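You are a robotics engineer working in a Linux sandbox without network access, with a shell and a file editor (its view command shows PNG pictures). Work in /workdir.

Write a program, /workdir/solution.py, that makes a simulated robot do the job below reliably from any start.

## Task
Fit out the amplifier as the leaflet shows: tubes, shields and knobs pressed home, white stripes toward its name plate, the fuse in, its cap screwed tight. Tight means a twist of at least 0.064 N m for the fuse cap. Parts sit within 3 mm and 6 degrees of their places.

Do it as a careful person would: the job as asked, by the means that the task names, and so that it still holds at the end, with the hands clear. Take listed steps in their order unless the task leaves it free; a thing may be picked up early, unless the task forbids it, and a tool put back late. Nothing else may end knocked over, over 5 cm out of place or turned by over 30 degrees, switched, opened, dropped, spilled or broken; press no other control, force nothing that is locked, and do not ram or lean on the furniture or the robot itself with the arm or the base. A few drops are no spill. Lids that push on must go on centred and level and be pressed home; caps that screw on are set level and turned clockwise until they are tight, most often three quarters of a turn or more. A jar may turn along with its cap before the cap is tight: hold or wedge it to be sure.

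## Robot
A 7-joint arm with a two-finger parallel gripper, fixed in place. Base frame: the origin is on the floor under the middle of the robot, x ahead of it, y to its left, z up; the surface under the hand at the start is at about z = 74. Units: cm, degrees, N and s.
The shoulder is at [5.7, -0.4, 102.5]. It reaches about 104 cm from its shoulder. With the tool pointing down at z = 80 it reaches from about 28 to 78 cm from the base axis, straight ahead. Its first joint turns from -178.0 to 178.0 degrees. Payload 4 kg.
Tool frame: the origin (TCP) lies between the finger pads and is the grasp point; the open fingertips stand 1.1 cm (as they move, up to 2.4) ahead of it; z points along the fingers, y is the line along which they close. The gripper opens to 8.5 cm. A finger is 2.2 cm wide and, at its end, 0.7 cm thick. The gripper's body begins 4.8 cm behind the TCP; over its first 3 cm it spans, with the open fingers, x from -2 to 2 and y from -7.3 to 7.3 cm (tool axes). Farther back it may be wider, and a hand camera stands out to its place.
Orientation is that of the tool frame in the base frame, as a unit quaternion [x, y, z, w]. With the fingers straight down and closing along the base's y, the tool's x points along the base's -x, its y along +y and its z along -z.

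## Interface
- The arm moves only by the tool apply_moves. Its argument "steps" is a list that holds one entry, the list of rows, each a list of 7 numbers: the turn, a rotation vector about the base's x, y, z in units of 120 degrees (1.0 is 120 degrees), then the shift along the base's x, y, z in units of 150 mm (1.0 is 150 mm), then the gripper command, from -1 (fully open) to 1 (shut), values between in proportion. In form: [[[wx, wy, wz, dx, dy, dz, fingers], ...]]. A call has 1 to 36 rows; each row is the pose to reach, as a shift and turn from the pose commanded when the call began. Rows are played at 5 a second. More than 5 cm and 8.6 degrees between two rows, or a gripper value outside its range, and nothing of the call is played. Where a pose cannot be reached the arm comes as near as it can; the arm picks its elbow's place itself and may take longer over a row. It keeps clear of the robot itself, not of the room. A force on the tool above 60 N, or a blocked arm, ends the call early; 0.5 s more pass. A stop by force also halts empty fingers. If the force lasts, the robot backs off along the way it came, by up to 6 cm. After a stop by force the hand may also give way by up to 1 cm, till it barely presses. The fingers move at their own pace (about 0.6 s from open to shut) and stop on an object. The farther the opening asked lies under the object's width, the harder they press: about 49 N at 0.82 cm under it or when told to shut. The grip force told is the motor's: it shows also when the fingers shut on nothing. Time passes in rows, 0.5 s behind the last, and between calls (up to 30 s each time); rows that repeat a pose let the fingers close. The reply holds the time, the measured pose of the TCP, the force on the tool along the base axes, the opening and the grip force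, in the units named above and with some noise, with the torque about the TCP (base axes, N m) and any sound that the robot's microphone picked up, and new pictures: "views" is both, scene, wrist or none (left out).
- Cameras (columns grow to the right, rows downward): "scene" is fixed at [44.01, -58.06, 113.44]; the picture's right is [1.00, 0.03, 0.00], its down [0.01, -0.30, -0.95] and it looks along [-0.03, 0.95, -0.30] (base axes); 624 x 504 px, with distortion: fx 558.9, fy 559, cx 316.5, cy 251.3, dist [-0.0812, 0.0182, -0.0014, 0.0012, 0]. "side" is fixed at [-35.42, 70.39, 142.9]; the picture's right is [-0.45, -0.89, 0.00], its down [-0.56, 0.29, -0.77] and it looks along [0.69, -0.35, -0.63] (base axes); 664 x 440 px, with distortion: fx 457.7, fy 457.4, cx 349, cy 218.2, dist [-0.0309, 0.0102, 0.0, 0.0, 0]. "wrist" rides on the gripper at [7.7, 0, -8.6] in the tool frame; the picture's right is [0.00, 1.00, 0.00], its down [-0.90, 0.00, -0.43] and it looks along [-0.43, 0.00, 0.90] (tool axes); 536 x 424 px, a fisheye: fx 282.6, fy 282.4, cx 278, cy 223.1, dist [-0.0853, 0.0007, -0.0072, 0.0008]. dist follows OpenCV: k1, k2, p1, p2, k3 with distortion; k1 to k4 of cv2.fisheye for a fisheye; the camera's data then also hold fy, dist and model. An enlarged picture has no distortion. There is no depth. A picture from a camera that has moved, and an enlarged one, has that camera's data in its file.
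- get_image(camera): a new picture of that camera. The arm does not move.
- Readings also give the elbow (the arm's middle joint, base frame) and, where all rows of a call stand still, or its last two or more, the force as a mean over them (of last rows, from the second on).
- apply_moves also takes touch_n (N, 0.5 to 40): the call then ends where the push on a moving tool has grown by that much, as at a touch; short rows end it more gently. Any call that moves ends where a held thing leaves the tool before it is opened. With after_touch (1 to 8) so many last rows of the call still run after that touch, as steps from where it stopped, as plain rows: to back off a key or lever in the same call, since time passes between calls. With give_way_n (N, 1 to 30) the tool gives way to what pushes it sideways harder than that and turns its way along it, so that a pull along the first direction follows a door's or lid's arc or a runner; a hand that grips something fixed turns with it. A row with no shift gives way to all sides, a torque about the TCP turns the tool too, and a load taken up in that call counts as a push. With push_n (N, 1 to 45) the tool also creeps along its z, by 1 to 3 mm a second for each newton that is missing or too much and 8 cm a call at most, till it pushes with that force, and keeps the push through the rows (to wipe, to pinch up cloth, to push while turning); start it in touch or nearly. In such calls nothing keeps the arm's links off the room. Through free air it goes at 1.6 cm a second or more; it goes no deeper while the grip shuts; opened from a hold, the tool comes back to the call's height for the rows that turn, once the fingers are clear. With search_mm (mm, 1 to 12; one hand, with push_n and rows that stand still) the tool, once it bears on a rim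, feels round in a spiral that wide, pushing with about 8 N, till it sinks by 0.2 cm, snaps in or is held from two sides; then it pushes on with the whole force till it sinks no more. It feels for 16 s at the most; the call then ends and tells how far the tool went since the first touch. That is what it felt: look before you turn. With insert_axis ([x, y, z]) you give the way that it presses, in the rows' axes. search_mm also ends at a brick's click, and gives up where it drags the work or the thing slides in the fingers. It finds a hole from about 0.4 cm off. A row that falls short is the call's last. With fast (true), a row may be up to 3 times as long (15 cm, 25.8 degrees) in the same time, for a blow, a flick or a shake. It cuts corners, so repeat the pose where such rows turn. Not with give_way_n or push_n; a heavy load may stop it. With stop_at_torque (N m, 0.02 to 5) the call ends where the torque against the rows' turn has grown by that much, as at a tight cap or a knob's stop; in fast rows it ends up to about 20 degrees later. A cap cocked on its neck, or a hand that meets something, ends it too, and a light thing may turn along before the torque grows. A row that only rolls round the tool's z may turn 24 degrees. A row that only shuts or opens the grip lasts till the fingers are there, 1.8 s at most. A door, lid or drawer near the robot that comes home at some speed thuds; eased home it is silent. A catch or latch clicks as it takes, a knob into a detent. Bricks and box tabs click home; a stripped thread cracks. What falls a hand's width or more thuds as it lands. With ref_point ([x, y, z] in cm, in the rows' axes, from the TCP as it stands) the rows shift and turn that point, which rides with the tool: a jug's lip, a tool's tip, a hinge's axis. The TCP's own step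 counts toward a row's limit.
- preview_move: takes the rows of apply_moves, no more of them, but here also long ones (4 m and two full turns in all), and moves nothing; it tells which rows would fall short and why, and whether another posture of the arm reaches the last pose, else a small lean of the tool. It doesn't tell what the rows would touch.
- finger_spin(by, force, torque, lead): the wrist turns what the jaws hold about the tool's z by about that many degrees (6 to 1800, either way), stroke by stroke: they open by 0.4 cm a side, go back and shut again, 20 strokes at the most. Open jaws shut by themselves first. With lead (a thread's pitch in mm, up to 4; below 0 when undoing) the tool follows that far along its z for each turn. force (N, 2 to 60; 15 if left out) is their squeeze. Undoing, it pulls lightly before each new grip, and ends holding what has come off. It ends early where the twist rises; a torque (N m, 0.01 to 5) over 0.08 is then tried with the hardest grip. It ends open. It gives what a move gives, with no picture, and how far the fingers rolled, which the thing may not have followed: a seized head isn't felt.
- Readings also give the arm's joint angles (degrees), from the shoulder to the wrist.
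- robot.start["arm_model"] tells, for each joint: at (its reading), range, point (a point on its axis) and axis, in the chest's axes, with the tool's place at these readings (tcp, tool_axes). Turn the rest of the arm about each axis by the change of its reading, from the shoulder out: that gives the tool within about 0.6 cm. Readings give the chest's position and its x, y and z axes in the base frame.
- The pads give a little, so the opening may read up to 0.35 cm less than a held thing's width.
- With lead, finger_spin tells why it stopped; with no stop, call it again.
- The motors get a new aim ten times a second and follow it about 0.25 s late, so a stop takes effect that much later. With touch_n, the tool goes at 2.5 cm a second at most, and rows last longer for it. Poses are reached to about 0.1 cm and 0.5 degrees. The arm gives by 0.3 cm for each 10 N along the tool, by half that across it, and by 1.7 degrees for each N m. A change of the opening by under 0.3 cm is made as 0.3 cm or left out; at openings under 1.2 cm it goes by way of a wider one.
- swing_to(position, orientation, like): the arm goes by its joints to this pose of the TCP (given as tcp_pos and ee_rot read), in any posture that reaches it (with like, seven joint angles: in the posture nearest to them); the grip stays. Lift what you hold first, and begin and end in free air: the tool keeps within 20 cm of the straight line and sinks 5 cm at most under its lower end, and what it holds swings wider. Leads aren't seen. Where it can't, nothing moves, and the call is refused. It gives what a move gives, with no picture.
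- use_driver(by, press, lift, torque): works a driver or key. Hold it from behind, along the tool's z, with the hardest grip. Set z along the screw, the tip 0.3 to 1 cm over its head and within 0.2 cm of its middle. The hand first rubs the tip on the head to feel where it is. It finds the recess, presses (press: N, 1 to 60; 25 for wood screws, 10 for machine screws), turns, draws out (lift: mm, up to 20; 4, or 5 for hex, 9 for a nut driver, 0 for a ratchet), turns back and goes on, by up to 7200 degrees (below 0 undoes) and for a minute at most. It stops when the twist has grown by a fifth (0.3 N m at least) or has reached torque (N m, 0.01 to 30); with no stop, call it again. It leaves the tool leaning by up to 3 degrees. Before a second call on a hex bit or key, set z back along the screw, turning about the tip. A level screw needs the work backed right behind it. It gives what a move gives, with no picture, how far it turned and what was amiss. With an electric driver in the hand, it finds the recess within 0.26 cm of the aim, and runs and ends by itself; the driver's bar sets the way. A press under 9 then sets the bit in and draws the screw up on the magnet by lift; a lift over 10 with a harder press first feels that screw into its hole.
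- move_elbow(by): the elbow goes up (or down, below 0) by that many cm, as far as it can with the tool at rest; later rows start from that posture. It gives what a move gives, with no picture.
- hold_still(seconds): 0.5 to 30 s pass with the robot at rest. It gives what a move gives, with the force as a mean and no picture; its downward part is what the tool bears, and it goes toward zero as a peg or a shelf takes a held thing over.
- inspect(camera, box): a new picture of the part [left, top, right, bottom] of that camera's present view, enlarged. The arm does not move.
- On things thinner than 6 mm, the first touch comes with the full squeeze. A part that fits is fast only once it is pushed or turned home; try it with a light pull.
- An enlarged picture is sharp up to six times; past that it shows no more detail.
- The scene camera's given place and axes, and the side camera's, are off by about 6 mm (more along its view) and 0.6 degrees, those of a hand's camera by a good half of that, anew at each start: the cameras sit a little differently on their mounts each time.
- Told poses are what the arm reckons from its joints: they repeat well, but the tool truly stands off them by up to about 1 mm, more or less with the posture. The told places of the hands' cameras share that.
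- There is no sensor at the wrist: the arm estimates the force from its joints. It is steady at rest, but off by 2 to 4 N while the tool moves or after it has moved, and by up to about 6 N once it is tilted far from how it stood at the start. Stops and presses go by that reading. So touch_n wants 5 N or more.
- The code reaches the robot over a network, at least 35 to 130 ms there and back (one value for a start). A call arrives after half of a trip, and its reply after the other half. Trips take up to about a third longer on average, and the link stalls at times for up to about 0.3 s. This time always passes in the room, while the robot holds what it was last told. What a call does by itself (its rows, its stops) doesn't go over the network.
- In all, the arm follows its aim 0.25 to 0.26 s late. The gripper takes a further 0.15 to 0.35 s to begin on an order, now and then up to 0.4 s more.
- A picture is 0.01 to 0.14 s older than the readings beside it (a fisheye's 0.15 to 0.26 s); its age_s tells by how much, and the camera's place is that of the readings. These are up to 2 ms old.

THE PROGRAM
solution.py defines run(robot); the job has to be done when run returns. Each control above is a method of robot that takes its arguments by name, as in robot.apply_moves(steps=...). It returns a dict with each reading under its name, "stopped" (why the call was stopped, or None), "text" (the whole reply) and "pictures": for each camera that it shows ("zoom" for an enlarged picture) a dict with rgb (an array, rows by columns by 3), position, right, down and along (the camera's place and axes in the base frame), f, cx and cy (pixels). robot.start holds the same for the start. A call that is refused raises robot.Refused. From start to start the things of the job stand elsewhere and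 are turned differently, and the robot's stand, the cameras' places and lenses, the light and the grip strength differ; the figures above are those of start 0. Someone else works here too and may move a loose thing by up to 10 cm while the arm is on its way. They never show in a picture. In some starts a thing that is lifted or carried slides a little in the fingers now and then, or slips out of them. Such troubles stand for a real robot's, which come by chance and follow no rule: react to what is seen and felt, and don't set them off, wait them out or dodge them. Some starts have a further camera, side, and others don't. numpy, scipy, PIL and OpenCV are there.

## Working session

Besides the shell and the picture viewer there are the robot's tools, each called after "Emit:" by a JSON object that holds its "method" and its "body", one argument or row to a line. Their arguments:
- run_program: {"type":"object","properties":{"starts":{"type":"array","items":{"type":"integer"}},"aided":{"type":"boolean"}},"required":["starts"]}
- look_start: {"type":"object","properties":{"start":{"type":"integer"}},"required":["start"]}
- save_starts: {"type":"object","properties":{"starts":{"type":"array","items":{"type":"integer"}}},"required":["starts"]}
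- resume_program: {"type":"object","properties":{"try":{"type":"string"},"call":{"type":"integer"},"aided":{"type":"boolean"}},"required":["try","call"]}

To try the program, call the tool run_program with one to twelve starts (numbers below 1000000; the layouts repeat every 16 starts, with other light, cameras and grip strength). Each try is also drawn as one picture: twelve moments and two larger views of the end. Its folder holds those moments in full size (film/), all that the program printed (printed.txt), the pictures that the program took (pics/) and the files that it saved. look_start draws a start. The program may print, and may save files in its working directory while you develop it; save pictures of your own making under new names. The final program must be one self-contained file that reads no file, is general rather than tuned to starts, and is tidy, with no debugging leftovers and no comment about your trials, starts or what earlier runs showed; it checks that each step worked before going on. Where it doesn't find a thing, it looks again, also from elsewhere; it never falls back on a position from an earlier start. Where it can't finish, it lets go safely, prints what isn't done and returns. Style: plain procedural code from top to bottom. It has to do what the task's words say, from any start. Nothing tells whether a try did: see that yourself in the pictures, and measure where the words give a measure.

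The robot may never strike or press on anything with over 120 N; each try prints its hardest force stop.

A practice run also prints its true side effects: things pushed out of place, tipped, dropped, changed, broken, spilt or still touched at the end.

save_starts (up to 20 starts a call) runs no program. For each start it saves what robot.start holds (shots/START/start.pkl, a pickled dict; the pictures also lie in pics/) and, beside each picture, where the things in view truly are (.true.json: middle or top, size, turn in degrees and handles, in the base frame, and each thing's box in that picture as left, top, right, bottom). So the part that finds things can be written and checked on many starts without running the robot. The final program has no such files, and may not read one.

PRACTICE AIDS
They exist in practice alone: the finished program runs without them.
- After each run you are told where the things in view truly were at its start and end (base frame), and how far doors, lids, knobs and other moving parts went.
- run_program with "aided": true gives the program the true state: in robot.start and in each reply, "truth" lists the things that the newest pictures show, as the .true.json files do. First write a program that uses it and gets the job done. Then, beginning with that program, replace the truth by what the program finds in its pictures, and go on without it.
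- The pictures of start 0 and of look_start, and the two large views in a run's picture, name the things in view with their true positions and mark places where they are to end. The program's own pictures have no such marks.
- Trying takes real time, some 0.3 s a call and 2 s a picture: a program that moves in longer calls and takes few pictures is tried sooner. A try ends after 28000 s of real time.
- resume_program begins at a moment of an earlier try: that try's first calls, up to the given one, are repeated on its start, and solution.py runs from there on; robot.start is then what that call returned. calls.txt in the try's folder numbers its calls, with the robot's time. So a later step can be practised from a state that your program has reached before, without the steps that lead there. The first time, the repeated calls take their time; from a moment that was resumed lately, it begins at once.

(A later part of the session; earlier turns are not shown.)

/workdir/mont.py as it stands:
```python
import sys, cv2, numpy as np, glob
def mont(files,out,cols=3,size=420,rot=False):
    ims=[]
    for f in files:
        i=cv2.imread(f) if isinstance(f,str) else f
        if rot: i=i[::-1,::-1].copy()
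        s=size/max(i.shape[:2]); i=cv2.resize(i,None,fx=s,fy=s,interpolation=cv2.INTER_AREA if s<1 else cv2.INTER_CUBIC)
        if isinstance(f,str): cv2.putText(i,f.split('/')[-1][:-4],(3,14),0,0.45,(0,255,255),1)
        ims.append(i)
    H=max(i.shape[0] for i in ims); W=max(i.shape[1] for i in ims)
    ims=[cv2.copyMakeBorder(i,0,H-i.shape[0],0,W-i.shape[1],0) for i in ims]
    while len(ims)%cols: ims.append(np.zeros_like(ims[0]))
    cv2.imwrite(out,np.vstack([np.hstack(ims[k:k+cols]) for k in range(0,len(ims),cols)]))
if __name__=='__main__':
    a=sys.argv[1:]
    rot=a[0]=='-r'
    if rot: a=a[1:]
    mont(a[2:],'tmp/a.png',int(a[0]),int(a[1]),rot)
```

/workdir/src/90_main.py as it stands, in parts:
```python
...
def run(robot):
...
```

View /workdir/tmp/a.png

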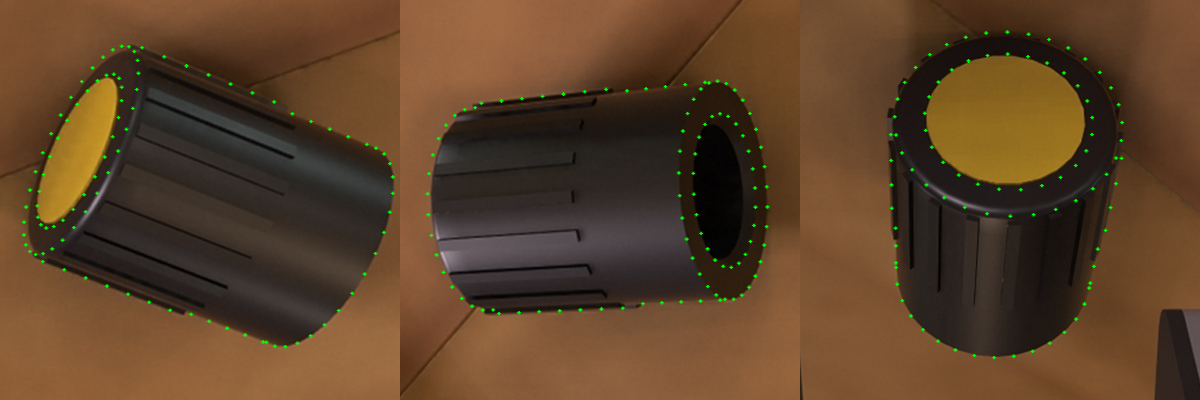

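Emit:
{"method": "run_program", "body": {
  "starts": [0,1,2,3]
}}

```text
start 0: the program ran to its end; ended at 302 s after 125 calls; force stops 0; side effects: none; picture: runs/016_start0/film.png
truly, at the start (base frame, cm): glass fuse middle [57.6, 4.6, 76.8], turned -45.0 degrees; rectifier tube middle [8.3, 66.1, 75.6], turned 136.0 degrees; black power tube middle [13.1, 49.1, 80.6], turned -45.0 degrees; black power tube middle [23.7, 59.8, 80.6], turned -45.0 degrees; small glass tube middle [18.0, 44.2, 78.7], turned -45.0 degrees; tube shield middle [46.6, 7.6, 76.6], turned -136.0 degrees; small glass tube middle [23.3, 49.5, 78.7], turned -45.0 degrees; tube shield middle [52.3, 1.5, 76.6], turned -40.0 degrees; small glass tube middle [28.6, 54.8, 78.7], turned -45.0 degrees; tube shield middle [68.3, 23.4, 76.6], turned 139.0 degrees; control knob middle [55.1, 17.0, 76.1], turned -36.0 degrees; control knob middle [70.4, 28.3, 74.9], turned 139.0 degrees; fuse cap middle [69.9, 6.9, 75.5], turned -49.0 degrees; amplifier chassis middle [40.7, 32.2, 81.2], turned -45.0 degrees; amplifier board middle [40.7, 32.2, 75.3], turned -45.0 degrees
truly, at the end (base frame, cm): rectifier tube middle [8.3, 66.1, 75.6], turned 136.0 degrees; black power tube middle [13.1, 49.1, 80.6], turned -45.0 degrees; black power tube middle [23.7, 59.8, 80.6], turned -45.0 degrees; small glass tube middle [18.0, 44.2, 78.7], turned -45.0 degrees; tube shield middle [46.6, 7.6, 76.6], turned -136.0 degrees; small glass tube middle [23.3, 49.5, 78.7], turned -45.0 degrees; tube shield middle [52.3, 1.5, 76.6], turned -40.0 degrees; small glass tube middle [28.6, 54.8, 78.7], turned -45.0 degrees; tube shield middle [68.3, 23.4, 76.6], turned 139.0 degrees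; control knob middle [55.1, 17.0, 76.1], turned -36.0 degrees; control knob middle [70.4, 28.3, 74.9], turned 139.0 degrees; fuse cap middle [28.3, 37.5, 82.3], turned -91.0 degrees; amplifier chassis middle [40.7, 32.2, 81.2], turned -45.0 degrees; amplifier board middle [40.7, 32.2, 75.3], turned -45.0 degrees

start 1: the program ran to its end; ended at 296 s after 128 calls; force stops 0; side effects: none; picture: runs/016_start1/film.png
truly, at the start (base frame, cm): glass fuse middle [47.0, 15.2, 76.8], turned -45.0 degrees; rectifier tube middle [0.6, 77.2, 75.6], turned -42.0 degrees; black power tube middle [2.5, 59.8, 80.6], turned -45.0 degrees; black power tube middle [13.1, 70.4, 80.6], turned -45.0 degrees; small glass tube middle [7.4, 54.8, 78.7], turned -45.0 degrees; tube shield middle [43.3, 23.0, 76.6], turned -180.0 degrees; small glass tube middle [12.7, 60.1, 78.7], turned -45.0 degrees; tube shield middle [51.3, 25.1, 76.6], turned 104.0 degrees; small glass tube middle [18.0, 65.4, 78.7], turned -45.0 degrees; tube shield middle [50.8, 44.5, 75.4], turned 140.0 degrees; control knob middle [42.6, 14.7, 76.1], turned 41.0 degrees; control knob middle [57.3, 31.1, 76.1], turned 139.0 degrees; fuse cap middle [46.7, 6.7, 75.7], turned -43.0 degrees; amplifier chassis middle [30.0, 42.8, 81.2], turned -45.0 degrees; amplifier board middle [30.0, 42.8, 75.3], turned -45.0 degrees
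truly, at the end (base frame, cm): rectifier tube middle [0.6, 77.2, 75.6], turned -42.0 degrees; black power tube middle [2.4, 59.7, 80.6], turned -45.0 degrees; black power tube middle [13.0, 70.4, 80.6], turned -45.0 degrees; small glass tube middle [7.4, 54.8, 78.7], turned -45.0 degrees; tube shield middle [43.1, 23.7, 76.6], turned 109.0 degrees; small glass tube middle [12.7, 60.1, 78.7], turned -45.0 degrees; tube shield middle [51.6, 25.1, 76.6], turned 20.0 degrees; small glass tube middle [18.0, 65.4, 78.7], turned -45.0 degrees; tube shield middle [50.8, 44.5, 75.4], turned 140.0 degrees; control knob middle [42.6, 14.7, 76.1], turned 41.0 degrees; control knob middle [57.3, 31.1, 76.1], turned 139.0 degrees; fuse cap middle [17.6, 48.1, 82.3], turned -170.0 degrees; amplifier chassis middle [30.0, 42.8, 81.2], turned -45.0 degrees; amplifier board middle [30.0, 42.8, 75.3], turned -45.0 degrees

start 2: the program ran to its end; ended at 323 s after 129 calls; force stops 0; side effects: amp shield0 on the floor; picture: runs/016_start2/film.png
truly, at the start (base frame, cm): glass fuse middle [47.0, 15.2, 76.8], turned -45.0 degrees; rectifier tube middle [2.5, 74.9, 75.6], turned -61.0 degrees; black power tube middle [-11.8, 66.3, 75.6], turned -30.0 degrees; black power tube middle [13.1, 70.4, 80.6], turned -45.0 degrees; small glass tube middle [7.4, 54.8, 78.7], turned -45.0 degrees; tube shield middle [42.0, 10.9, 76.6], turned 163.0 degrees; small glass tube middle [12.7, 60.1, 78.7], turned -45.0 degrees; tube shield middle [47.4, 25.5, 78.4], turned -45.0 degrees; small glass tube middle [18.0, 65.4, 78.7], turned -45.0 degrees; tube shield middle [53.2, 33.6, 76.6], turned -110.0 degrees; control knob middle [37.5, 16.1, 76.1], turned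 -93.0 degrees; control knob middle [56.3, 23.4, 76.1], turned -51.0 degrees; fuse cap middle [43.3, 21.2, 76.3], turned -135.0 degrees; amplifier chassis middle [30.0, 42.8, 81.2], turned -45.0 degrees; amplifier board middle [30.0, 42.8, 75.3], turned -45.0 degrees
truly, at the end (base frame, cm): rectifier tube middle [2.5, 74.9, 75.6], turned -61.0 degrees; black power tube middle [-11.8, 66.3, 75.6], turned -30.0 degrees; black power tube middle [13.0, 70.4, 80.6], turned -45.0 degrees; small glass tube middle [7.4, 54.8, 78.7], turned -45.0 degrees; tube shield middle [23.5, 16.1, 1.4], turned 19.0 degrees; small glass tube middle [12.7, 60.1, 78.7], turned -45.0 degrees; tube shield middle [47.4, 25.5, 78.4], turned -45.0 degrees; small glass tube middle [18.0, 65.4, 78.7], turned -45.0 degrees; tube shield middle [53.0, 33.7, 76.6], turned 160.0 degrees; control knob middle [37.5, 16.1, 76.1], turned -93.0 degrees; control knob middle [56.3, 23.4, 76.1], turned -51.0 degrees; fuse cap middle [17.6, 48.1, 82.3], turned -173.0 degrees; amplifier chassis middle [30.0, 42.8, 81.2], turned -45.0 degrees; amplifier board middle [30.0, 42.8, 75.3], turned -45.0 degrees

start 3: the program ran to its end; ended at 339 s after 122 calls; force stops 0; side effects: none; picture: runs/016_start3/film.png
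truly, at the start (base frame, cm): glass fuse middle [47.0, 15.2, 76.8], turned -45.0 degrees; rectifier tube middle [4.5, 75.1, 75.6], turned -114.0 degrees; black power tube middle [6.5, 48.5, 76.8], turned -120.0 degrees; black power tube middle [13.1, 70.4, 80.6], turned -45.0 degrees; small glass tube middle [7.4, 54.8, 78.7], turned -45.0 degrees; tube shield middle [26.0, 28.6, 76.6], turned 30.0 degrees; small glass tube middle [12.7, 60.1, 78.7], turned -45.0 degrees; tube shield middle [44.4, 10.4, 76.6], turned 136.0 degrees; small glass tube middle [18.0, 65.4, 78.7], turned -45.0 degrees; tube shield middle [54.5, 34.7, 76.6], turned 40.0 degrees; control knob middle [37.5, 15.6, 76.1], turned -65.0 degrees; control knob middle [59.9, 37.6, 74.9], turned -120.0 degrees; fuse cap middle [30.5, 23.2, 76.3], turned -37.0 degrees; amplifier chassis middle [30.0, 42.8, 81.2], turned -45.0 degrees; amplifier board middle [30.0, 42.8, 75.3], turned -45.0 degrees
truly, at the end (base frame, cm): glass fuse middle [17.7, 48.1, 81.8], turned 8.0 degrees; rectifier tube middle [4.5, 75.1, 75.6], turned -114.0 degrees; black power tube middle [6.5, 48.5, 76.8], turned -120.0 degrees; black power tube middle [13.1, 70.4, 80.6], turned -45.0 degrees; small glass tube middle [7.4, 54.8, 78.7], turned -45.0 degrees; tube shield middle [26.0, 28.6, 76.6], turned 30.0 degrees; small glass tube middle [12.7, 60.1, 78.7], turned -45.0 degrees; tube shield middle [44.4, 10.4, 76.6], turned 136.0 degrees; small glass tube middle [18.0, 65.4, 78.7], turned -45.0 degrees; tube shield middle [54.5, 34.7, 76.6], turned 40.0 degrees; control knob middle [37.5, 15.6, 76.1], turned -65.0 degrees; control knob middle [59.9, 37.6, 74.9], turned -120.0 degrees; fuse cap middle [17.7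, 48.1, 82.3], turned -158.0 degrees; amplifier chassis middle [30.0, 42.8, 81.2], turned -45.0 degrees; amplifier board middle [30.0, 42.8, 75.3], turned -45.0 degrees
```

```bash
cd /workdir; for n in 0 1 2 3; do echo "--- $n"; cut -c1-900 runs/016_start$n/log.txt | grep -v "^\(tcp_pos\|ee_rot\|elbow\|chest\|joint\)" ; done
```

```text
--- 0
   0.0 ===== fuse (-12.45, -5.0, 82.0)
   0.0 move: pitch 0 cost 4.9 open 1.1 to [-12.4  -5.   80.2] tilt 0
  18.0 last look 0.58 [-0.02 -0.08 -0.  ] [ 0. -0.  0.]
  23.0 shut 0.64 47.7 [-1.9, -1.4, 1.5] [ 0.01 -0.02 -0.01]
  25.5 held 0.56 foot [-0.05 -0.04 -0.02] turn [ 0.3 -0.7  0. ] top 0.0
  34.5 held 0.53 foot [0.02 0.1  0.03] turn [-0.4 -0.5 -0. ] top 0.0
  41.9 touch [-12.48, -5.01, 80.19] F [-2.0, -2.5, 0.7] T [0.13, -0.25, 0.01] gap 0.6 stop: stopped in row 25: the force on the tool changed by as much as was asked; the commanded pose now lies on the row's line, as far along as the tool got []
  52.6 check 0.64 [-0.02 -0.   -0.  ] 0.1 foot [-12.47, -5.0, 80.2] tilt 0.0 az 0 spin 0.0
  52.6 ===== fuse cap (-12.45, -5.0, 82.0)
  62.9 located fuse cap 0.77 0.02
  62.9 foot [38.54, 2.77, 76.98] tilt 179.9 az 136 spin -135.0
  62.9 move: pitch 135 cost 9.5 open 1.1 to [ 42.1 -13.   75.2] tilt 90
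  73.7 last look 0.72 [ 0.01 -0.02 -0.  ] [-0. -0. -0.]
  79.2 shut 2.28 48.7 [-1.7, -1.3, 0.0] [ 0.02 -0.03  0.01]
  81.3 held 0.64 foot [0.03 0.01 0.03] turn [0.3 0.  0.3] top 0.0
  91.7 held 0.46 foot [-0.09 -0.05 -0.07] turn [-0.3  1.5 -0.3] top 0.0
  95.5 touch [42.19, -12.97, 75.18] F [1.0, 0.5, 0.3] T [-0.06, -0.02, 0.28] gap 2.28 stop: stopped in row 7: the force on the tool changed by as much as was asked; the commanded pose now lies on the row's line, as far along as the tool got []
 111.8 located fuse cap 0.43 0.09
 111.8 better 0.78 0.32 5.0
 111.8 foot [42.41, -12.79, 75.15] tilt 90.0 az 140 spin 167.7
 111.8 move: pitch 63 cost 8.7 open 1.1 to [ 39.5 -12.   74. ] tilt 0
 122.5 last look 0.72 [ 0.03 -0.02  0.  ] [-0.  -0.  -0.6]
 128.0 shut 2.28 49.0 [-1.4, -1.2, -0.4] [ 0.03  0.04 -0.01]
 130.1 held 0.72 foot [0.01 0.07 0.02] turn [-0.1  0.1 -0.1] top 0.0
 138.9 held 0.74 foot [-0.15  0.06  0.16] turn [-0.1 -0.2 -0.2] top 0.0
 142.3 touch [39.5, -12.01, 73.83] F [-0.9, -1.7, 4.0] T [-0.08, -0.19, 0.28] gap 2.28 stop: None []
 144.6 move: pitch 0 cost 2.6 open 1.1 to [-12.4  -5.   81. ] tilt 0
 159.0 last look 0.49 [-0.05 -0.09 -0.  ] [0. 0. 0.]
 164.4 shut 2.23 48.9 [-0.2, 0.5, 0.4] [ 0.02 -0.04  0.02]
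 166.5 held 0.46 foot [-0.23 -0.02  0.31] turn [-0.1  2.   0. ] top 0.0
 175.3 held 0.77 foot [-0.02  0.13 -0.06] turn [-0.3  0.5  0. ] top 0.0
 182.4 touch [-12.46, -4.96, 81.74] F [-0.1, -2.1, 1.5] T [0.18, -0.06, 0.07] gap 2.23 stop: stopped in row 26: the force on the tool changed by as much as was asked; the commanded pose now lies on the row's line, as far along as the tool got []
 188.3 text ["joints allow a turn about the tool's z of: [260.0, -200.0]", 'the tool went since the first touch: [0.0, -0.32, -0.56]', 'chest position: [0.01, -0.01, 102.5]', 'chest axes: [[1.0, 0.0, 0.0], [0.0, 1.0, 0.0], [0.0, 0.0, 1.0]]', 'stopped in row 3: it sank and bears again, or is held from two sides; the commanded pose is now the measured one']
 188.3 searched [-12.27, -5.17, 81.15] F [-0.8, -0.2, 1.0] T [0.0, -0.1, 0.12] gap 2.23 stop: stopped in row 3: it sank and bears again, or is held from two sides; the commanded pose is now the measured one ['the tool went since the first touch: [0.0, -0.32, -0.56]']
 189.6 params 15 0.08
 251.9 spin -0.48 t: 251.9
wrist_force: [-0.9, -0.5, 0.3]
mean force: [-0.86, -0.49, 0.3]
ft_torque: [-0.06, -0.16, 0.08]
finger_gap: 3.45
grasp_force: 0.0
fingers rolled: 900.0
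strokes: 6 {'stopped': None, 't': 251.9, 'tcp_pos': [28.24, 37.55, 84.28], 'ee_rot': [-0.706, 0.708, -0.015, -0.015], 'wrist_force': [-0.9, -0.5, 0.3], 'mean force': [-0.86, -0.49, 0.3], 'ft_torque': [-0.06, -0.16, 0.08], 'finger_gap': 3.45, 'grasp_force': 0.0, 'joint angles': [81.3, 35.4, 31.6, 103.7, -21.6, 49.3, -129.7], 'elbow': [10.41, 24.3, 136.61], 'chest position': [0.01, -0.01, 102.5], 'chest axes': [[1.0, 0.0, 0.0], [0.0, 1.0, 0.0], [0.0, 0.0, 1.0]], 'fingers rolled': 900.0, 'strokes': 6}
 280.9 spin -0.51 t: 280.9
wrist_force: [-0.2, -0.4, -1.1]
mean force: [-0.17, -0.44, -1.13]
ft_torque: [0.03, -0.04, -0.08]
finger_gap: 3.45
grasp_force: 0.1
fingers rolled: 151.0
strokes: 3
stopped: the twist at the wrist rose to the torque asked for {'stopped': 'the twist at the wrist rose to the torque asked for', 't': 280.9, 'tcp_pos': [28.27, 37.51, 84.25], 'ee_rot': [0.992, -0.128, 0.007, 0.008], 'wrist_force': [-0.2, -0.4, -1.1], 'mean force': [-0.17, -0.44, -1.13], 'ft_torque': [0.03, -0.04, -0.08], 'finger_gap': 3.45, 'grasp_force': 0.1, 'joint angles': [68.2, 32.2, 12.0, 105.0, -7.6, 44.1, -67.2], 'elbow': [14.91, 20.7, 138.01], 'chest position': [0.01, -0.01, 102.5], 'chest axes': [[1.0, 0.0, 0.0], [0.0, 1.0, 0.0], [0.0, 0.0, 1.0]], 'fingers rolled': 151.0, 'strokes': 3}
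 292.4 check 0.75 [-0.   -0.09 -0.03] 0.1 foot [-12.45, -5.09, 80.97] tilt 0.0 az 0 spin 0.0
--- 1
   0.0 ===== fuse (-12.45, -5.0, 82.0)
   0.0 move: pitch 0 cost 4.8 open 1.1 to [-12.5  -5.   80.2] tilt 0
  11.2 last look 0.67 [-0.08 -0.04  0.  ] [-0. -0.  0.]
  16.6 shut 0.6 45.3 [-0.5, 0.5, 1.4] [0.04 0.   0.  ]
  19.1 held 0.54 foot [0.01 0.02 0.02] turn [ 0.1 -0.6  0. ] top 0.0
  28.8 held 0.55 foot [0.03 0.01 0.03] turn [-0.  0. -0.] top 0.0
  35.9 touch [-12.48, -4.97, 80.16] F [-0.8, -0.9, 6.5] T [0.06, 0.08, 0.04] gap 0.6 stop: None []
  42.6 check 0.58 [-0.08 -0.01 -0.01] 0.2 foot [-12.53, -5.01, 80.19] tilt 0.0 az 0 spin 0.0
  42.6 ===== fuse cap (-12.45, -5.0, 82.0)
  54.8 located fuse cap 0.72 0.07
  54.8 foot [36.09, -13.49, 76.49] tilt 122.0 az -16 spin 162.3
  54.8 move: pitch 90 cost 5.1 open 1.1 to [39.9 -7.9 75.2] tilt 90
  66.3 last look 0.67 [-0.1  -0.01  0.  ] [-0. -0.  0.]
  72.2 shut 2.23 47.1 [-1.7, -0.2, 2.4] [ 0.01 -0.01 -0.01]
  74.3 held 0.56 foot [-0.03  0.08 -0.02] turn [ 0.   0.  -0.1] top 0.0
  82.1 held 0.68 foot [ 0.01 -0.01 -0.03] turn [ 0.  -1.2 -0.3] top 0.0
  85.6 touch [40.0, -7.93, 75.09] F [-2.1, -1.0, 5.1] T [0.02, -0.05, 0.13] gap 2.23 stop: None []
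  99.5 located fuse cap 0.74 0.13
  99.5 foot [40.06, -8.02, 75.16] tilt 90.2 az -46 spin 56.7
  99.5 move: pitch 63 cost 8.4 open 1.1 to [39.5 -7.5 74. ] tilt 0
 110.0 last look 0.55 [-0.07  0.1  -0.  ] [-0.  0. -0.]
 115.8 shut 2.28 46.4 [-0.8, -0.1, 1.9] [ 0.05  0.02 -0.01]
 118.0 held 0.57 foot [-0.21  0.05  0.26] turn [-0.1 -1.3 -0.2] top 0.0
 133.2 held 0.54 foot [ 0.03 -0.06  0.01] turn [-0.4  0.2 -0.9] top 0.0
 136.7 touch [39.5, -7.47, 73.73] F [-0.8, 0.4, 3.0] T [0.04, -0.36, 0.16] gap 2.28 stop: None []
 138.8 move: pitch 0 cost 2.6 open 1.1 to [-12.5  -5.   81. ] tilt 0
 154.3 last look 0.33 [-0.02  0.08 -0.  ] [ 0.  0. -0.]
 159.9 shut 2.23 46.6 [-0.4, -0.4, 1.7] [-0.03 -0.    0.03]
 162.1 held 0.35 foot [-0.11  0.1   0.14] turn [-0.5  0.6 -0. ] top 0.0
 176.6 held 0.56 foot [ 0.05 -0.08  0.01] turn [ 0.3  1.2 -0. ] top 0.0
 184.1 touch [-12.43, -4.87, 81.26] F [-0.9, 0.4, 1.4] T [0.18, -0.16, 0.02] gap 2.23 stop: stopped in row 27: the force on the tool changed by as much as was asked; the commanded pose now lies on the row's line, as far along as the tool got []
 184.1 params 15 0.09
 245.7 spin -0.4 t: 245.7
wrist_force: [-1.3, 0.9, 1.3]
mean force: [-1.12, 0.49, 0.5]
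ft_torque: [-0.04, -0.24, -0.05]
finger_gap: 3.44
grasp_force: 0.1
fingers rolled: 900.0
strokes: 6 {'stopped': None, 't': 245.7, 'tcp_pos': [17.7, 48.1, 84.39], 'ee_rot': [0.992, 0.129, 0.014, 0.007], 'wrist_force': [-1.3, 0.9, 1.3], 'mean force': [-1.12, 0.49, 0.5], 'ft_torque': [-0.04, -0.24, -0.05], 'finger_gap': 3.44, 'grasp_force': 0.1, 'joint angles': [81.6, 37.6, 6.9, 93.1, -3.1, 49.6, -59.4], 'elbow': [10.29, 25.41, 135.78], 'chest position': [0.02, 0.0, 102.48], 'chest axes': [[1.0, 0.0, 0.0], [0.0, 1.0, 0.0], [0.0, 0.0, 1.0]], 'fingers rolled': 900.0, 'strokes': 6}
 271.9 spin -0.45 t: 271.9
wrist_force: [0.5, 0.2, 1.8]
mean force: [0.39, 0.1, 1.77]
ft_torque: [0.04, 0.19, -0.01]
finger_gap: 3.44
grasp_force: 0.0
fingers rolled: 144.0
strokes: 4
stopped: the twist at the wrist rose to the torque asked for {'stopped': 'the twist at the wrist rose to the torque asked for', 't': 271.9, 'tcp_pos': [17.68, 48.08, 84.34], 'ee_rot': [0.972, 0.236, 0.014, 0.003], 'wrist_force': [0.5, 0.2, 1.8], 'mean force': [0.39, 0.1, 1.77], 'ft_torque': [0.04, 0.19, -0.01], 'finger_gap': 3.44, 'grasp_force': 0.0, 'joint angles': [78.1, 37.3, 1.4, 93.7, 0.9, 48.5, -50.3], 'elbow': [11.79, 24.91, 135.89], 'chest position': [0.02, 0.0, 102.48], 'chest axes': [[1.0, 0.0, 0.0], [0.0, 1.0, 0.0], [0.0, 0.0, 1.0]], 'fingers rolled': 144.0, 'strokes': 4}
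 285.7 check 0.68 [-0.09 -0.09 -0.04] 0.0 foot [-12.54, -5.09, 80.96] tilt 0.0 az 0 spin 0.0
--- 2
   0.0 ===== fuse (-12.45, -5.0, 82.0)
   0.0 move: pitch 0 cost 4.8 open 1.1 to [-12.5  -5.   80.2] tilt 0
  10.9 last look 0.65 [ 0.03  0.02 -0.  ] [-0.  0.  0.]
  16.3 shut 0.65 48.2 [1.2, -1.1, -0.3] [ 0.03 -0.    0.01]
  19.0 held 0.48 foot [ 0.   -0.02  0.01] turn [ 0.9  0.  -0. ] top 0.0
  28.9 held 0.57 foot [-0.26  0.09  0.3 ] turn [-1.1  0.8  0. ] top 0.0
  36.2 touch [-12.39, -4.92, 79.95] F [1.6, 2.6, 1.3] T [-0.2, -0.32, -0.08] gap 0.65 stop: None []
  43.2 check 0.58 [-0.04 -0.02 -0.02] 0.2 foot [-12.49, -5.02, 80.18] tilt 0.0 az 0 spin -0.0
  43.2 ===== fuse cap (-12.45, -5.0, 82.0)
  51.9 located fuse cap 0.62 0.18
  51.9 foot [24.9, -7.36, 76.32] tilt 90.2 az 108 spin -71.5
  51.9 move: pitch 90 cost 5.2 open 1.1 to [39.9 -5.  75.2] tilt 90
  61.5 last look 0.68 [ 0.02 -0.02  0.  ] [-0.   0.   0.3]
  67.2 shut 2.24 49.8 [-0.8, 0.2, -1.3] [-0.02  0.07  0.02]
  69.5 held 0.7 foot [ 0.01 -0.02  0.01] turn [-0.  -0.8  0.2] top 0.0
  80.7 held 0.68 foot [-0.08 -0.06 -0.04] turn [-0.   0.2  0.2] top 0.0
  84.3 touch [39.92, -4.91, 75.13] F [-0.7, -0.8, 4.6] T [0.04, 0.05, -0.02] gap 2.24 stop: None []
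  97.2 located fuse cap 0.72 0.1
  97.2 foot [39.9, -5.01, 75.16] tilt 90.8 az -42 spin 138.2
  97.2 move: pitch 63 cost 8.5 open 1.1 to [39.5 -4.5 74. ] tilt 0
 108.2 last look 0.52 [0.03 0.06 0.  ] [-0.  -0.   0.1]
 114.1 shut 2.28 49.6 [-0.8, -0.1, 0.9] [ 0.01 -0.03  0.03]
 116.4 held 0.57 foot [-0.32 -0.03  0.39] turn [-0.1 -1.2 -0.2] top 0.0
 131.8 held 0.57 foot [0.07 0.09 0.01] turn [ 0.3 -0.6  0.6] top 0.0
 135.5 touch [39.56, -4.49, 73.66] F [0.1, -0.6, -1.9] T [0.07, 0.06, 0.04] gap 2.28 stop: None []
 137.8 move: pitch 0 cost 2.6 open 1.1 to [-12.5  -5.   81. ] tilt 0
 153.5 last look 0.43 [ 0.06 -0.   -0.  ] [ 0. -0.  0.]
 159.6 shut 2.24 49.8 [-1.6, 1.4, -0.7] [-0.03 -0.01  0.01]
 161.9 held 0.45 foot [-0.16  0.01  0.42] turn [ 0.   4.3 -0. ] top 0.0
 176.7 held 0.51 foot [-0.04  0.05  0.28] turn [ 0.3 -0.7 -0. ] top 0.0
 184.6 touch [-12.49, -5.0, 81.58] F [-0.4, 0.2, -1.2] T [-0.14, -0.09, -0.16] gap 2.24 stop: stopped in row 28: the force on the tool changed by as much as was asked; the commanded pose now lies on the row's line, as far along as the tool got []
 199.6 text ["joints allow a turn about the tool's z of: [240.0, -110.0]", 'the tool went since the first touch: [0.32, 0.1, -0.55]', 'chest position: [0.01, -0.01, 102.49]', 'chest axes: [[1.0, 0.0, 0.0], [0.0, 1.0, -0.0001], [0.0, 0.0001, 1.0]]', 'stopped in row 3: it sank and bears again, or is held from two sides; the commanded pose is now the measured one']
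 199.6 searched [-12.37, -4.8, 81.03] F [-0.5, 0.2, -2.1] T [-0.12, -0.19, -0.06] gap 2.24 stop: stopped in row 3: it sank and bears again, or is held from two sides; the commanded pose is now the measured one ['the tool went since the first touch: [0.32, 0.1, -0.55]']
 201.1 params 25 0.1
 269.1 spin -0.4 t: 269.1
wrist_force: [-0.6, -0.3, -0.2]
mean force: [-0.34, 0.18, -1.34]
ft_torque: [-0.02, -0.05, -0.05]
finger_gap: 3.43
grasp_force: 0.1
fingers rolled: 900.0
strokes: 6 {'stopped': None, 't': 269.1, 'tcp_pos': [17.6, 48.05, 84.68], 'ee_rot': [0.992, 0.123, 0.02, -0.008], 'wrist_force': [-0.6, -0.3, -0.2], 'mean force': [-0.34, 0.18, -1.34], 'ft_torque': [-0.02, -0.05, -0.05], 'finger_gap': 3.43, 'grasp_force': 0.1, 'joint angles': [76.9, 36.4, -0.8, 94.9, 3.3, 47.1, -65.7], 'elbow': [12.2, 24.19, 136.39], 'chest position': [0.01, -0.01, 102.49], 'chest axes': [[1.0, 0.0, 0.0], [0.0, 1.0, 0.0], [0.0, 0.0, 1.0]], 'fingers rolled': 900.0, 'strokes': 6}
 297.2 spin -0.49 t: 297.2
wrist_force: [0.2, 0.3, -0.3]
mean force: [0.14, 0.33, -0.35]
ft_torque: [-0.19, 0.21, -0.09]
finger_gap: 3.43
grasp_force: 0.1
fingers rolled: 143.0
strokes: 4
stopped: the twist at the wrist rose to the torque asked for {'stopped': 'the twist at the wrist rose to the torque asked for', 't': 297.2, 'tcp_pos': [17.63, 48.1, 84.59], 'ee_rot': [0.978, 0.21, 0.022, -0.003], 'wrist_force': [0.2, 0.3, -0.3], 'mean force': [0.14, 0.33, -0.35], 'ft_torque': [-0.19, 0.21, -0.09], 'finger_gap': 3.43, 'grasp_force': 0.1, 'joint angles': [75.5, 36.8, -3.3, 94.5, 5.6, 47.6, -57.7], 'elbow': [12.8, 24.2, 136.21], 'chest position': [0.01, -0.01, 102.49], 'chest axes': [[1.0, 0.0, 0.0], [0.0, 1.0, 0.0], [0.0, 0.0, 1.0]], 'fingers rolled': 143.0, 'strokes': 4}
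 312.2 check 0.78 [-0.03 -0.09 -0.04] 0.1 foot [-12.48, -5.09, 80.96] tilt 0.0 az 0 spin -0.0
--- 3
   0.0 ===== fuse (-12.45, -5.0, 82.0)
   0.0 move: pitch 0 cost 4.9 open 1.1 to [-12.4  -5.   80.2] tilt 0
   8.2 last look 0.57 [ 0.02  0.   -0.  ] [-0.  0. -0.]
  13.2 shut 0.6 49.5 [-0.4, 0.2, 1.1] [ 0.01 -0.03 -0.02]
  15.8 held 0.55 foot [-0.01  0.04 -0.  ] turn [ 0.5 -0.1  0. ] top 0.0
  22.3 held 0.68 foot [-0.03  0.03 -0.01] turn [ 0.2 -0.2 -0. ] top 0.0
  29.6 touch [-12.45, -5.0, 80.23] F [-0.3, 0.4, 0.8] T [-0.09, -0.11, 0.01] gap 0.6 stop: stopped in row 25: the force on the tool changed by as much as was asked; the commanded pose now lies on the row's line, as far along as the tool got []
  37.6 check 0.58 [-0.02  0.01  0.  ] 0.1 foot [-12.47, -4.99, 80.2] tilt 0.0 az 0 spin -0.0
  37.6 ===== fuse cap (-12.45, -5.0, 82.0)
  46.5 located fuse cap 0.46 0.06
  46.5 better 0.62 3.0 180.0
  46.5 foot [14.54, -14.98, 76.29] tilt 88.4 az 103 spin 105.3
  46.5 move: pitch 90 cost 5.7 open 1.1 to [26.2  0.7 76.4] tilt 90
  56.6 last look 0.61 [-0.01 -0.01 -0.  ] [ 0.  -0.   0.1]
  62.0 shut 2.21 50.8 [0.1, 0.0, -0.2] [ 0.01 -0.01  0.03]
  64.1 held 0.68 foot [-0.01  0.02 -0.02] turn [-0.  -0.8  0.1] top 0.0
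  74.5 held 0.75 foot [-0.1  -0.03 -0.03] turn [ 0.   0.7 -0.2] top 0.0
  78.2 touch [26.15, 0.66, 76.39] F [0.3, -0.7, 0.4] T [0.12, 0.07, -0.01] gap 2.21 stop: stopped in row 7: the force on the tool changed by as much as was asked; the commanded pose now lies on the row's line, as far along as the tool got []
  91.7 located fuse cap 0.71 0.03
  91.7 foot [26.15, 0.68, 76.41] tilt 89.3 az -27 spin -48.5
  91.7 move: pitch 55 cost 8.2 open 1.1 to [26.   0.  75.2] tilt 0
 101.6 last look 0.57 [ 0.   -0.01 -0.  ] [-0.  -0.   0.4]
 107.2 shut 2.29 50.4 [1.2, 1.2, -1.2] [ 0.03 -0.01  0.02]
 109.4 held 0.7 foot [-0.33 -0.02  0.45] turn [-0.6 -1.5 -0.8] top 0.0
 125.0 held 0.73 foot [0.06 0.11 0.04] turn [ 0.2 -0.4  0.4] top 0.0
 128.5 touch [26.01, 0.05, 74.93] F [1.2, -0.6, -0.4] T [0.01, 0.17, -0.05] gap 2.29 stop: None []
 130.8 move: pitch 0 cost 2.6 open 1.1 to [-12.4  -5.   81. ] tilt 0
 145.9 last look 0.69 [ 0.02 -0.07 -0.  ] [-0.  0. -0.]
 151.4 shut 2.24 51.5 [0.8, -0.5, -0.4] [-0.01 -0.    0.01]
 153.5 held 0.41 foot [-0.31 -0.06  0.28] turn [-0.5  0.8  0. ] top 0.0
 165.2 held 0.44 foot [-0.03 -0.02  0.49] turn [-0.8  6.5  0. ] top 0.0
 171.8 touch [-12.5, -4.96, 82.48] F [0.8, -0.5, 1.1] T [0.08, 0.0, 0.03] gap 2.24 stop: stopped in row 19: the force on the tool changed by as much as was asked; the commanded pose now lies on the row's line, as far along as the tool got []
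 179.9 text ["joints allow a turn about the tool's z of: [210.0, -160.0]", 'the tool went since the first touch: [0.51, -0.37, -1.16]', 'chest position: [0.0, -0.0, 102.47]', 'chest axes: [[1.0, 0.0, 0.0], [0.0, 1.0, 0.0], [0.0, 0.0, 1.0]]', 'stopped in row 3: it sank and bears again, or is held from two sides; the commanded pose is now the measured one']
 179.9 searched [-11.88, -4.85, 81.3] F [2.2, 0.7, 0.0] T [-0.14, 0.33, 0.01] gap 2.24 stop: stopped in row 3: it sank and bears again, or is held from two sides; the commanded pose is now the measured one ['the tool went since the first touch: [0.51, -0.37, -1.16]']
 181.2 params 15 0.12
 244.6 spin -0.13 t: 244.6
wrist_force: [1.4, -1.4, -0.3]
mean force: [1.14, -1.6, -0.49]
ft_torque: [0.16, 0.18, -0.02]
finger_gap: 3.41
grasp_force: 0.0
fingers rolled: 614.0
strokes: 6 {'stopped': None, 't': 244.6, 'tcp_pos': [17.5, 48.26, 85.26], 'ee_rot': [0.858, 0.509, 0.004, 0.062], 'wrist_force': [1.4, -1.4, -0.3], 'mean force': [1.14, -1.6, -0.49], 'ft_torque': [0.16, 0.18, -0.02], 'finger_gap': 3.41, 'grasp_force': 0.0, 'joint angles': [72.2, 40.8, -12.3, 86.4, 14.8, 59.6, -28.8], 'elbow': [14.91, 25.91, 134.4], 'chest position': [0.0, -0.0, 102.47], 'chest axes': [[1.0, 0.0, 0.0], [0.0, 1.0, 0.0], [0.0, 0.0, 1.0]], 'fingers rolled': 614.0, 'strokes': 6}
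 316.1 spin -0.26 t: 316.1
wrist_force: [0.7, -1.2, -1.1]
mean force: [0.66, -1.17, -1.17]
ft_torque: [0.1, 0.04, -0.19]
finger_gap: 3.56
grasp_force: 0.1
fingers rolled: 669.0
strokes: 7
stopped: the twist at the wrist rose to the torque asked for {'stopped': 'the twist at the wrist rose to the torque asked for', 't': 316.1, 'tcp_pos': [17.56, 48.31, 85.13], 'ee_rot': [0.979, -0.197, 0.043, 0.045], 'wrist_force': [0.7, -1.2, -1.1], 'mean force': [0.66, -1.17, -1.17], 'ft_torque': [0.1, 0.04, -0.19], 'finger_gap': 3.56, 'grasp_force': 0.1, 'joint angles': [88.0, 40.5, 14.3, 86.8, -4.8, 58.7, -96.6], 'elbow': [7.51, 27.39, 134.39], 'chest position': [0.0, -0.0, 102.47], 'chest axes': [[1.0, 0.0, 0.0], [0.0, 1.0, 0.0], [0.0, 0.0, 1.0]], 'fingers rolled': 669.0, 'strokes': 7}
 329.4 check 0.7 [-0.01 -0.06 -0.04] 0.2 foot [-12.46, -5.06, 80.96] tilt 0.0 az 0 spin -0.0
```

View /workdir/runs/016_start2/film.png

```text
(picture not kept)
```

```bash
cd /workdir && ls runs/016_start2/film runs/016_start2/pics | head -70; cat runs/016_start2/printed.txt; cat runs/016_start2/calls.txt | sed -n 1,40p | tr '\n' ';'; cat runs/011_start2/log.txt | grep found
```

```text
runs/016_start2/film:
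00_0s.png
01_19s.png
02_36s.png
03_55s.png
04_78s.png
05_90s.png
06_107s.png
07_124s.png
08_151s.png
09_185s.png
10_269s.png
11_323s.png

runs/016_start2/pics:
000_scene.json
000_scene.png
000_side.json
000_side.png
000_wrist.json
000_wrist.png
006_zoom.json
006_zoom.png
015_zoom.json
015_zoom.png
021_zoom.json
021_zoom.png
031_zoom.json
031_zoom.png
036_zoom.json
036_zoom.png
039_zoom.json
039_zoom.png
046_zoom.json
046_zoom.png
054_zoom.json
054_zoom.png
060_zoom.json
060_zoom.png
070_zoom.json
070_zoom.png
075_zoom.json
075_zoom.png
083_zoom.json
083_zoom.png
091_zoom.json
091_zoom.png
100_zoom.json
100_zoom.png
111_zoom.json
111_zoom.png
119_zoom.json
119_zoom.png
125_zoom.json
125_zoom.png
135_zoom.json
135_zoom.png
139_zoom.json
139_zoom.png
153_zoom.json
153_zoom.png
1 2.0 s apply_moves;2 8.8 s swing_to;3 9.7 s apply_moves;4 10.9 s hold_still;5 11.0 s inspect;6 12.6 s apply_moves;7 13.8 s hold_still;8 15.1 s apply_moves;9 16.3 s hold_still;10 17.8 s apply_moves;11 19.0 s hold_still;12 19.1 s inspect;13 20.6 s apply_moves;14 26.9 s swing_to;15 27.7 s apply_moves;16 28.9 s hold_still;17 29.1 s inspect;18 30.6 s apply_moves;19 36.2 s apply_moves;20 37.7 s apply_moves;21 38.7 s apply_moves;22 40.4 s apply_moves;23 41.9 s apply_moves;24 43.2 s hold_still;25 43.3 s inspect;26 46.4 s swing_to;27 47.5 s apply_moves;28 48.7 s hold_still;29 48.8 s inspect;30 50.6 s apply_moves;31 51.9 s hold_still;32 52.0 s inspect;33 55.0 s apply_moves;34 59.4 s swing_to;35 60.2 s apply_moves;36 61.5 s hold_still;37 61.6 s inspect;38 63.5 s apply_moves;39 64.8 s hold_still;40 66.0 s apply_moves;  86.5 c11 found small tube 0.63 foot [-24.52, 7.45, 75.88] tilt 0.2 az 40 spin -0.0
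  86.5 c11 found small tube 0.61 foot [-24.53, -0.06, 75.89] tilt 0.1 az -140 spin -0.0
  86.5 c11 found power tube 0.58 foot [-31.46, 7.45, 75.58] tilt 0.5 az 167 spin 0.0
  86.5 c11 found small tube 0.57 foot [-24.55, -7.52, 75.89] tilt 0.6 az -41 spin 0.0
  86.5 c11 found fuse 0.41 foot [31.51, -7.48, 75.2] tilt 0.3 az 63 spin -0.0
  98.8 c17 found knob 0.62 foot [32.29, 4.83, 75.14] tilt 1.1 az 109 spin 45.0
 111.0 c21 found fuse cap 0.57 foot [25.07, -7.3, 76.35] tilt 90.0 az 109 spin -71.7
 121.5 c25 found shield 0.72 foot [27.94, -14.94, 76.62] tilt 89.8 az 16 spin 16.9
 131.2 c29 found knob 0.67 foot [24.24, -13.58, 75.19] tilt 0.7 az 113 spin 45.0
 143.0 c32 found shield 0.66 foot [24.26, 7.02, 76.66] tilt 90.2 az 115 spin -64.0
 157.8 c36 found rectifier 0.55 foot [-43.27, -0.72, 75.62] tilt 89.6 az 74 spin 74.5
 180.6 c40 found power tube 0.58 foot [-47.5, -8.22, 75.54] tilt 89.4 az -75 spin -75.2
 232.0 c48 found shield 0.79 foot [24.52, 0.01, 75.19] tilt 0.2 az 140 spin 45.0
```

```bash
cd /workdir && python3 - <<'EOF'
import cv2, numpy as np
ims=[]
for f in ['00_0s','01_19s','02_36s','03_55s','04_78s','05_90s']:
    im=cv2.imread(f'runs/016_start2/film/{f}.png'); print(im.shape)
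    h,w=im.shape[:2]
    ims.append(cv2.resize(im[int(h*.5):int(h*.95), int(w*.3):int(w*.75)], (480,390), interpolation=cv2.INTER_CUBIC))
cv2.imwrite('tmp/a.png', np.vstack([np.hstack(ims[:3]), np.hstack(ims[3:])]))
EOF
```

```text
(400, 640, 3)
(400, 640, 3)
(400, 640, 3)
(400, 640, 3)
(400, 640, 3)
(400, 640, 3)
```

View /workdir/tmp/a.png

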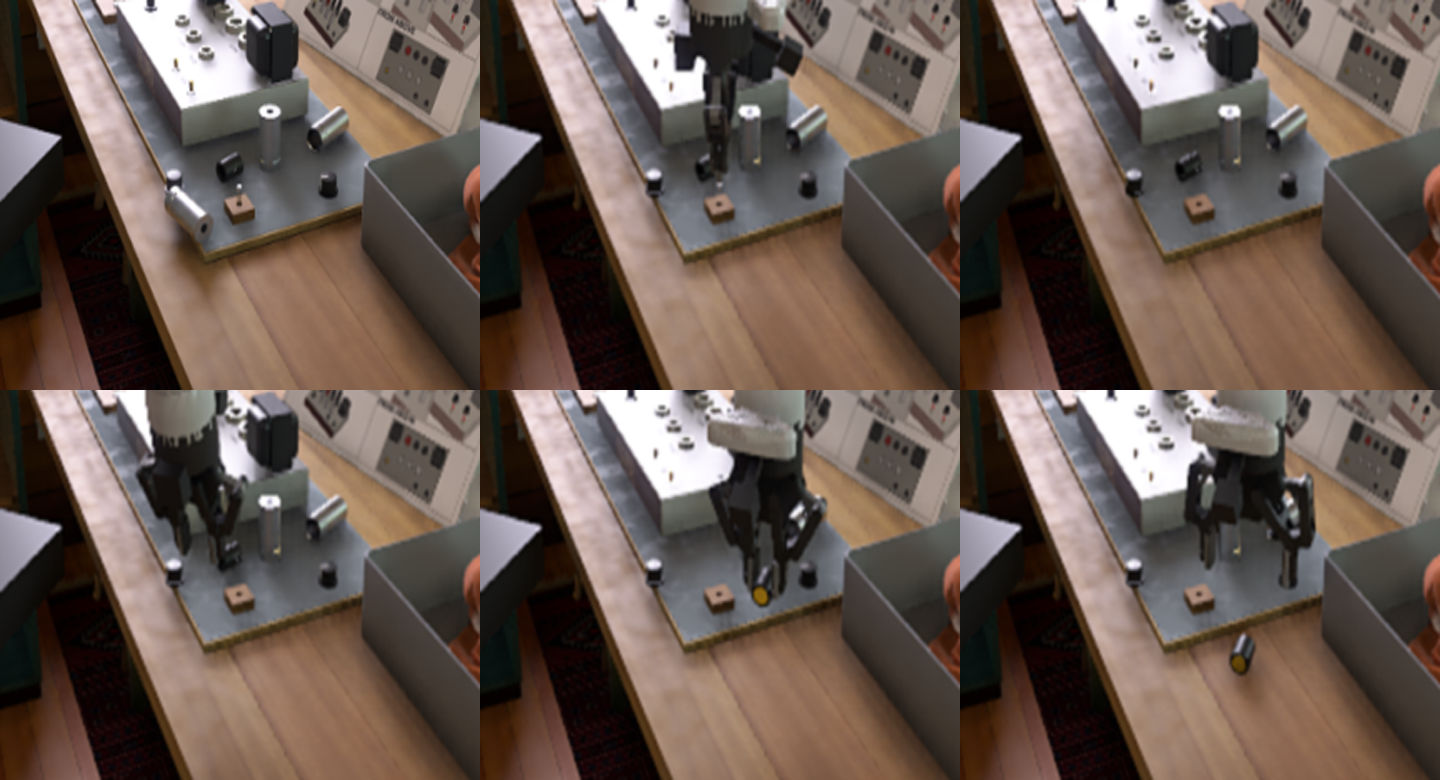

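```bash
cd /workdir && ls runs/016_start3/pics | grep png | tr '\n' ' '; python3 - <<'EOF'
import glob, subprocess
fs=[]
for n in (0,1,2,3):
    z=sorted(glob.glob(f'runs/016_start{n}/pics/*zoom.png'))
    fs+= [z[12], z[14], z[15], z[16]]
subprocess.run(['python3','mont.py','4','380']+fs)
EOF
```

```text
000_scene.png 000_side.png 000_wrist.png 006_zoom.png 014_zoom.png 021_zoom.png 031_zoom.png 035_zoom.png 039_zoom.png 045_zoom.png 053_zoom.png 060_zoom.png 070_zoom.png 074_zoom.png 080_zoom.png 088_zoom.png 095_zoom.png 106_zoom.png 114_zoom.png 120_zoom.png 130_zoom.png 134_zoom.png 146_zoom.png 
```

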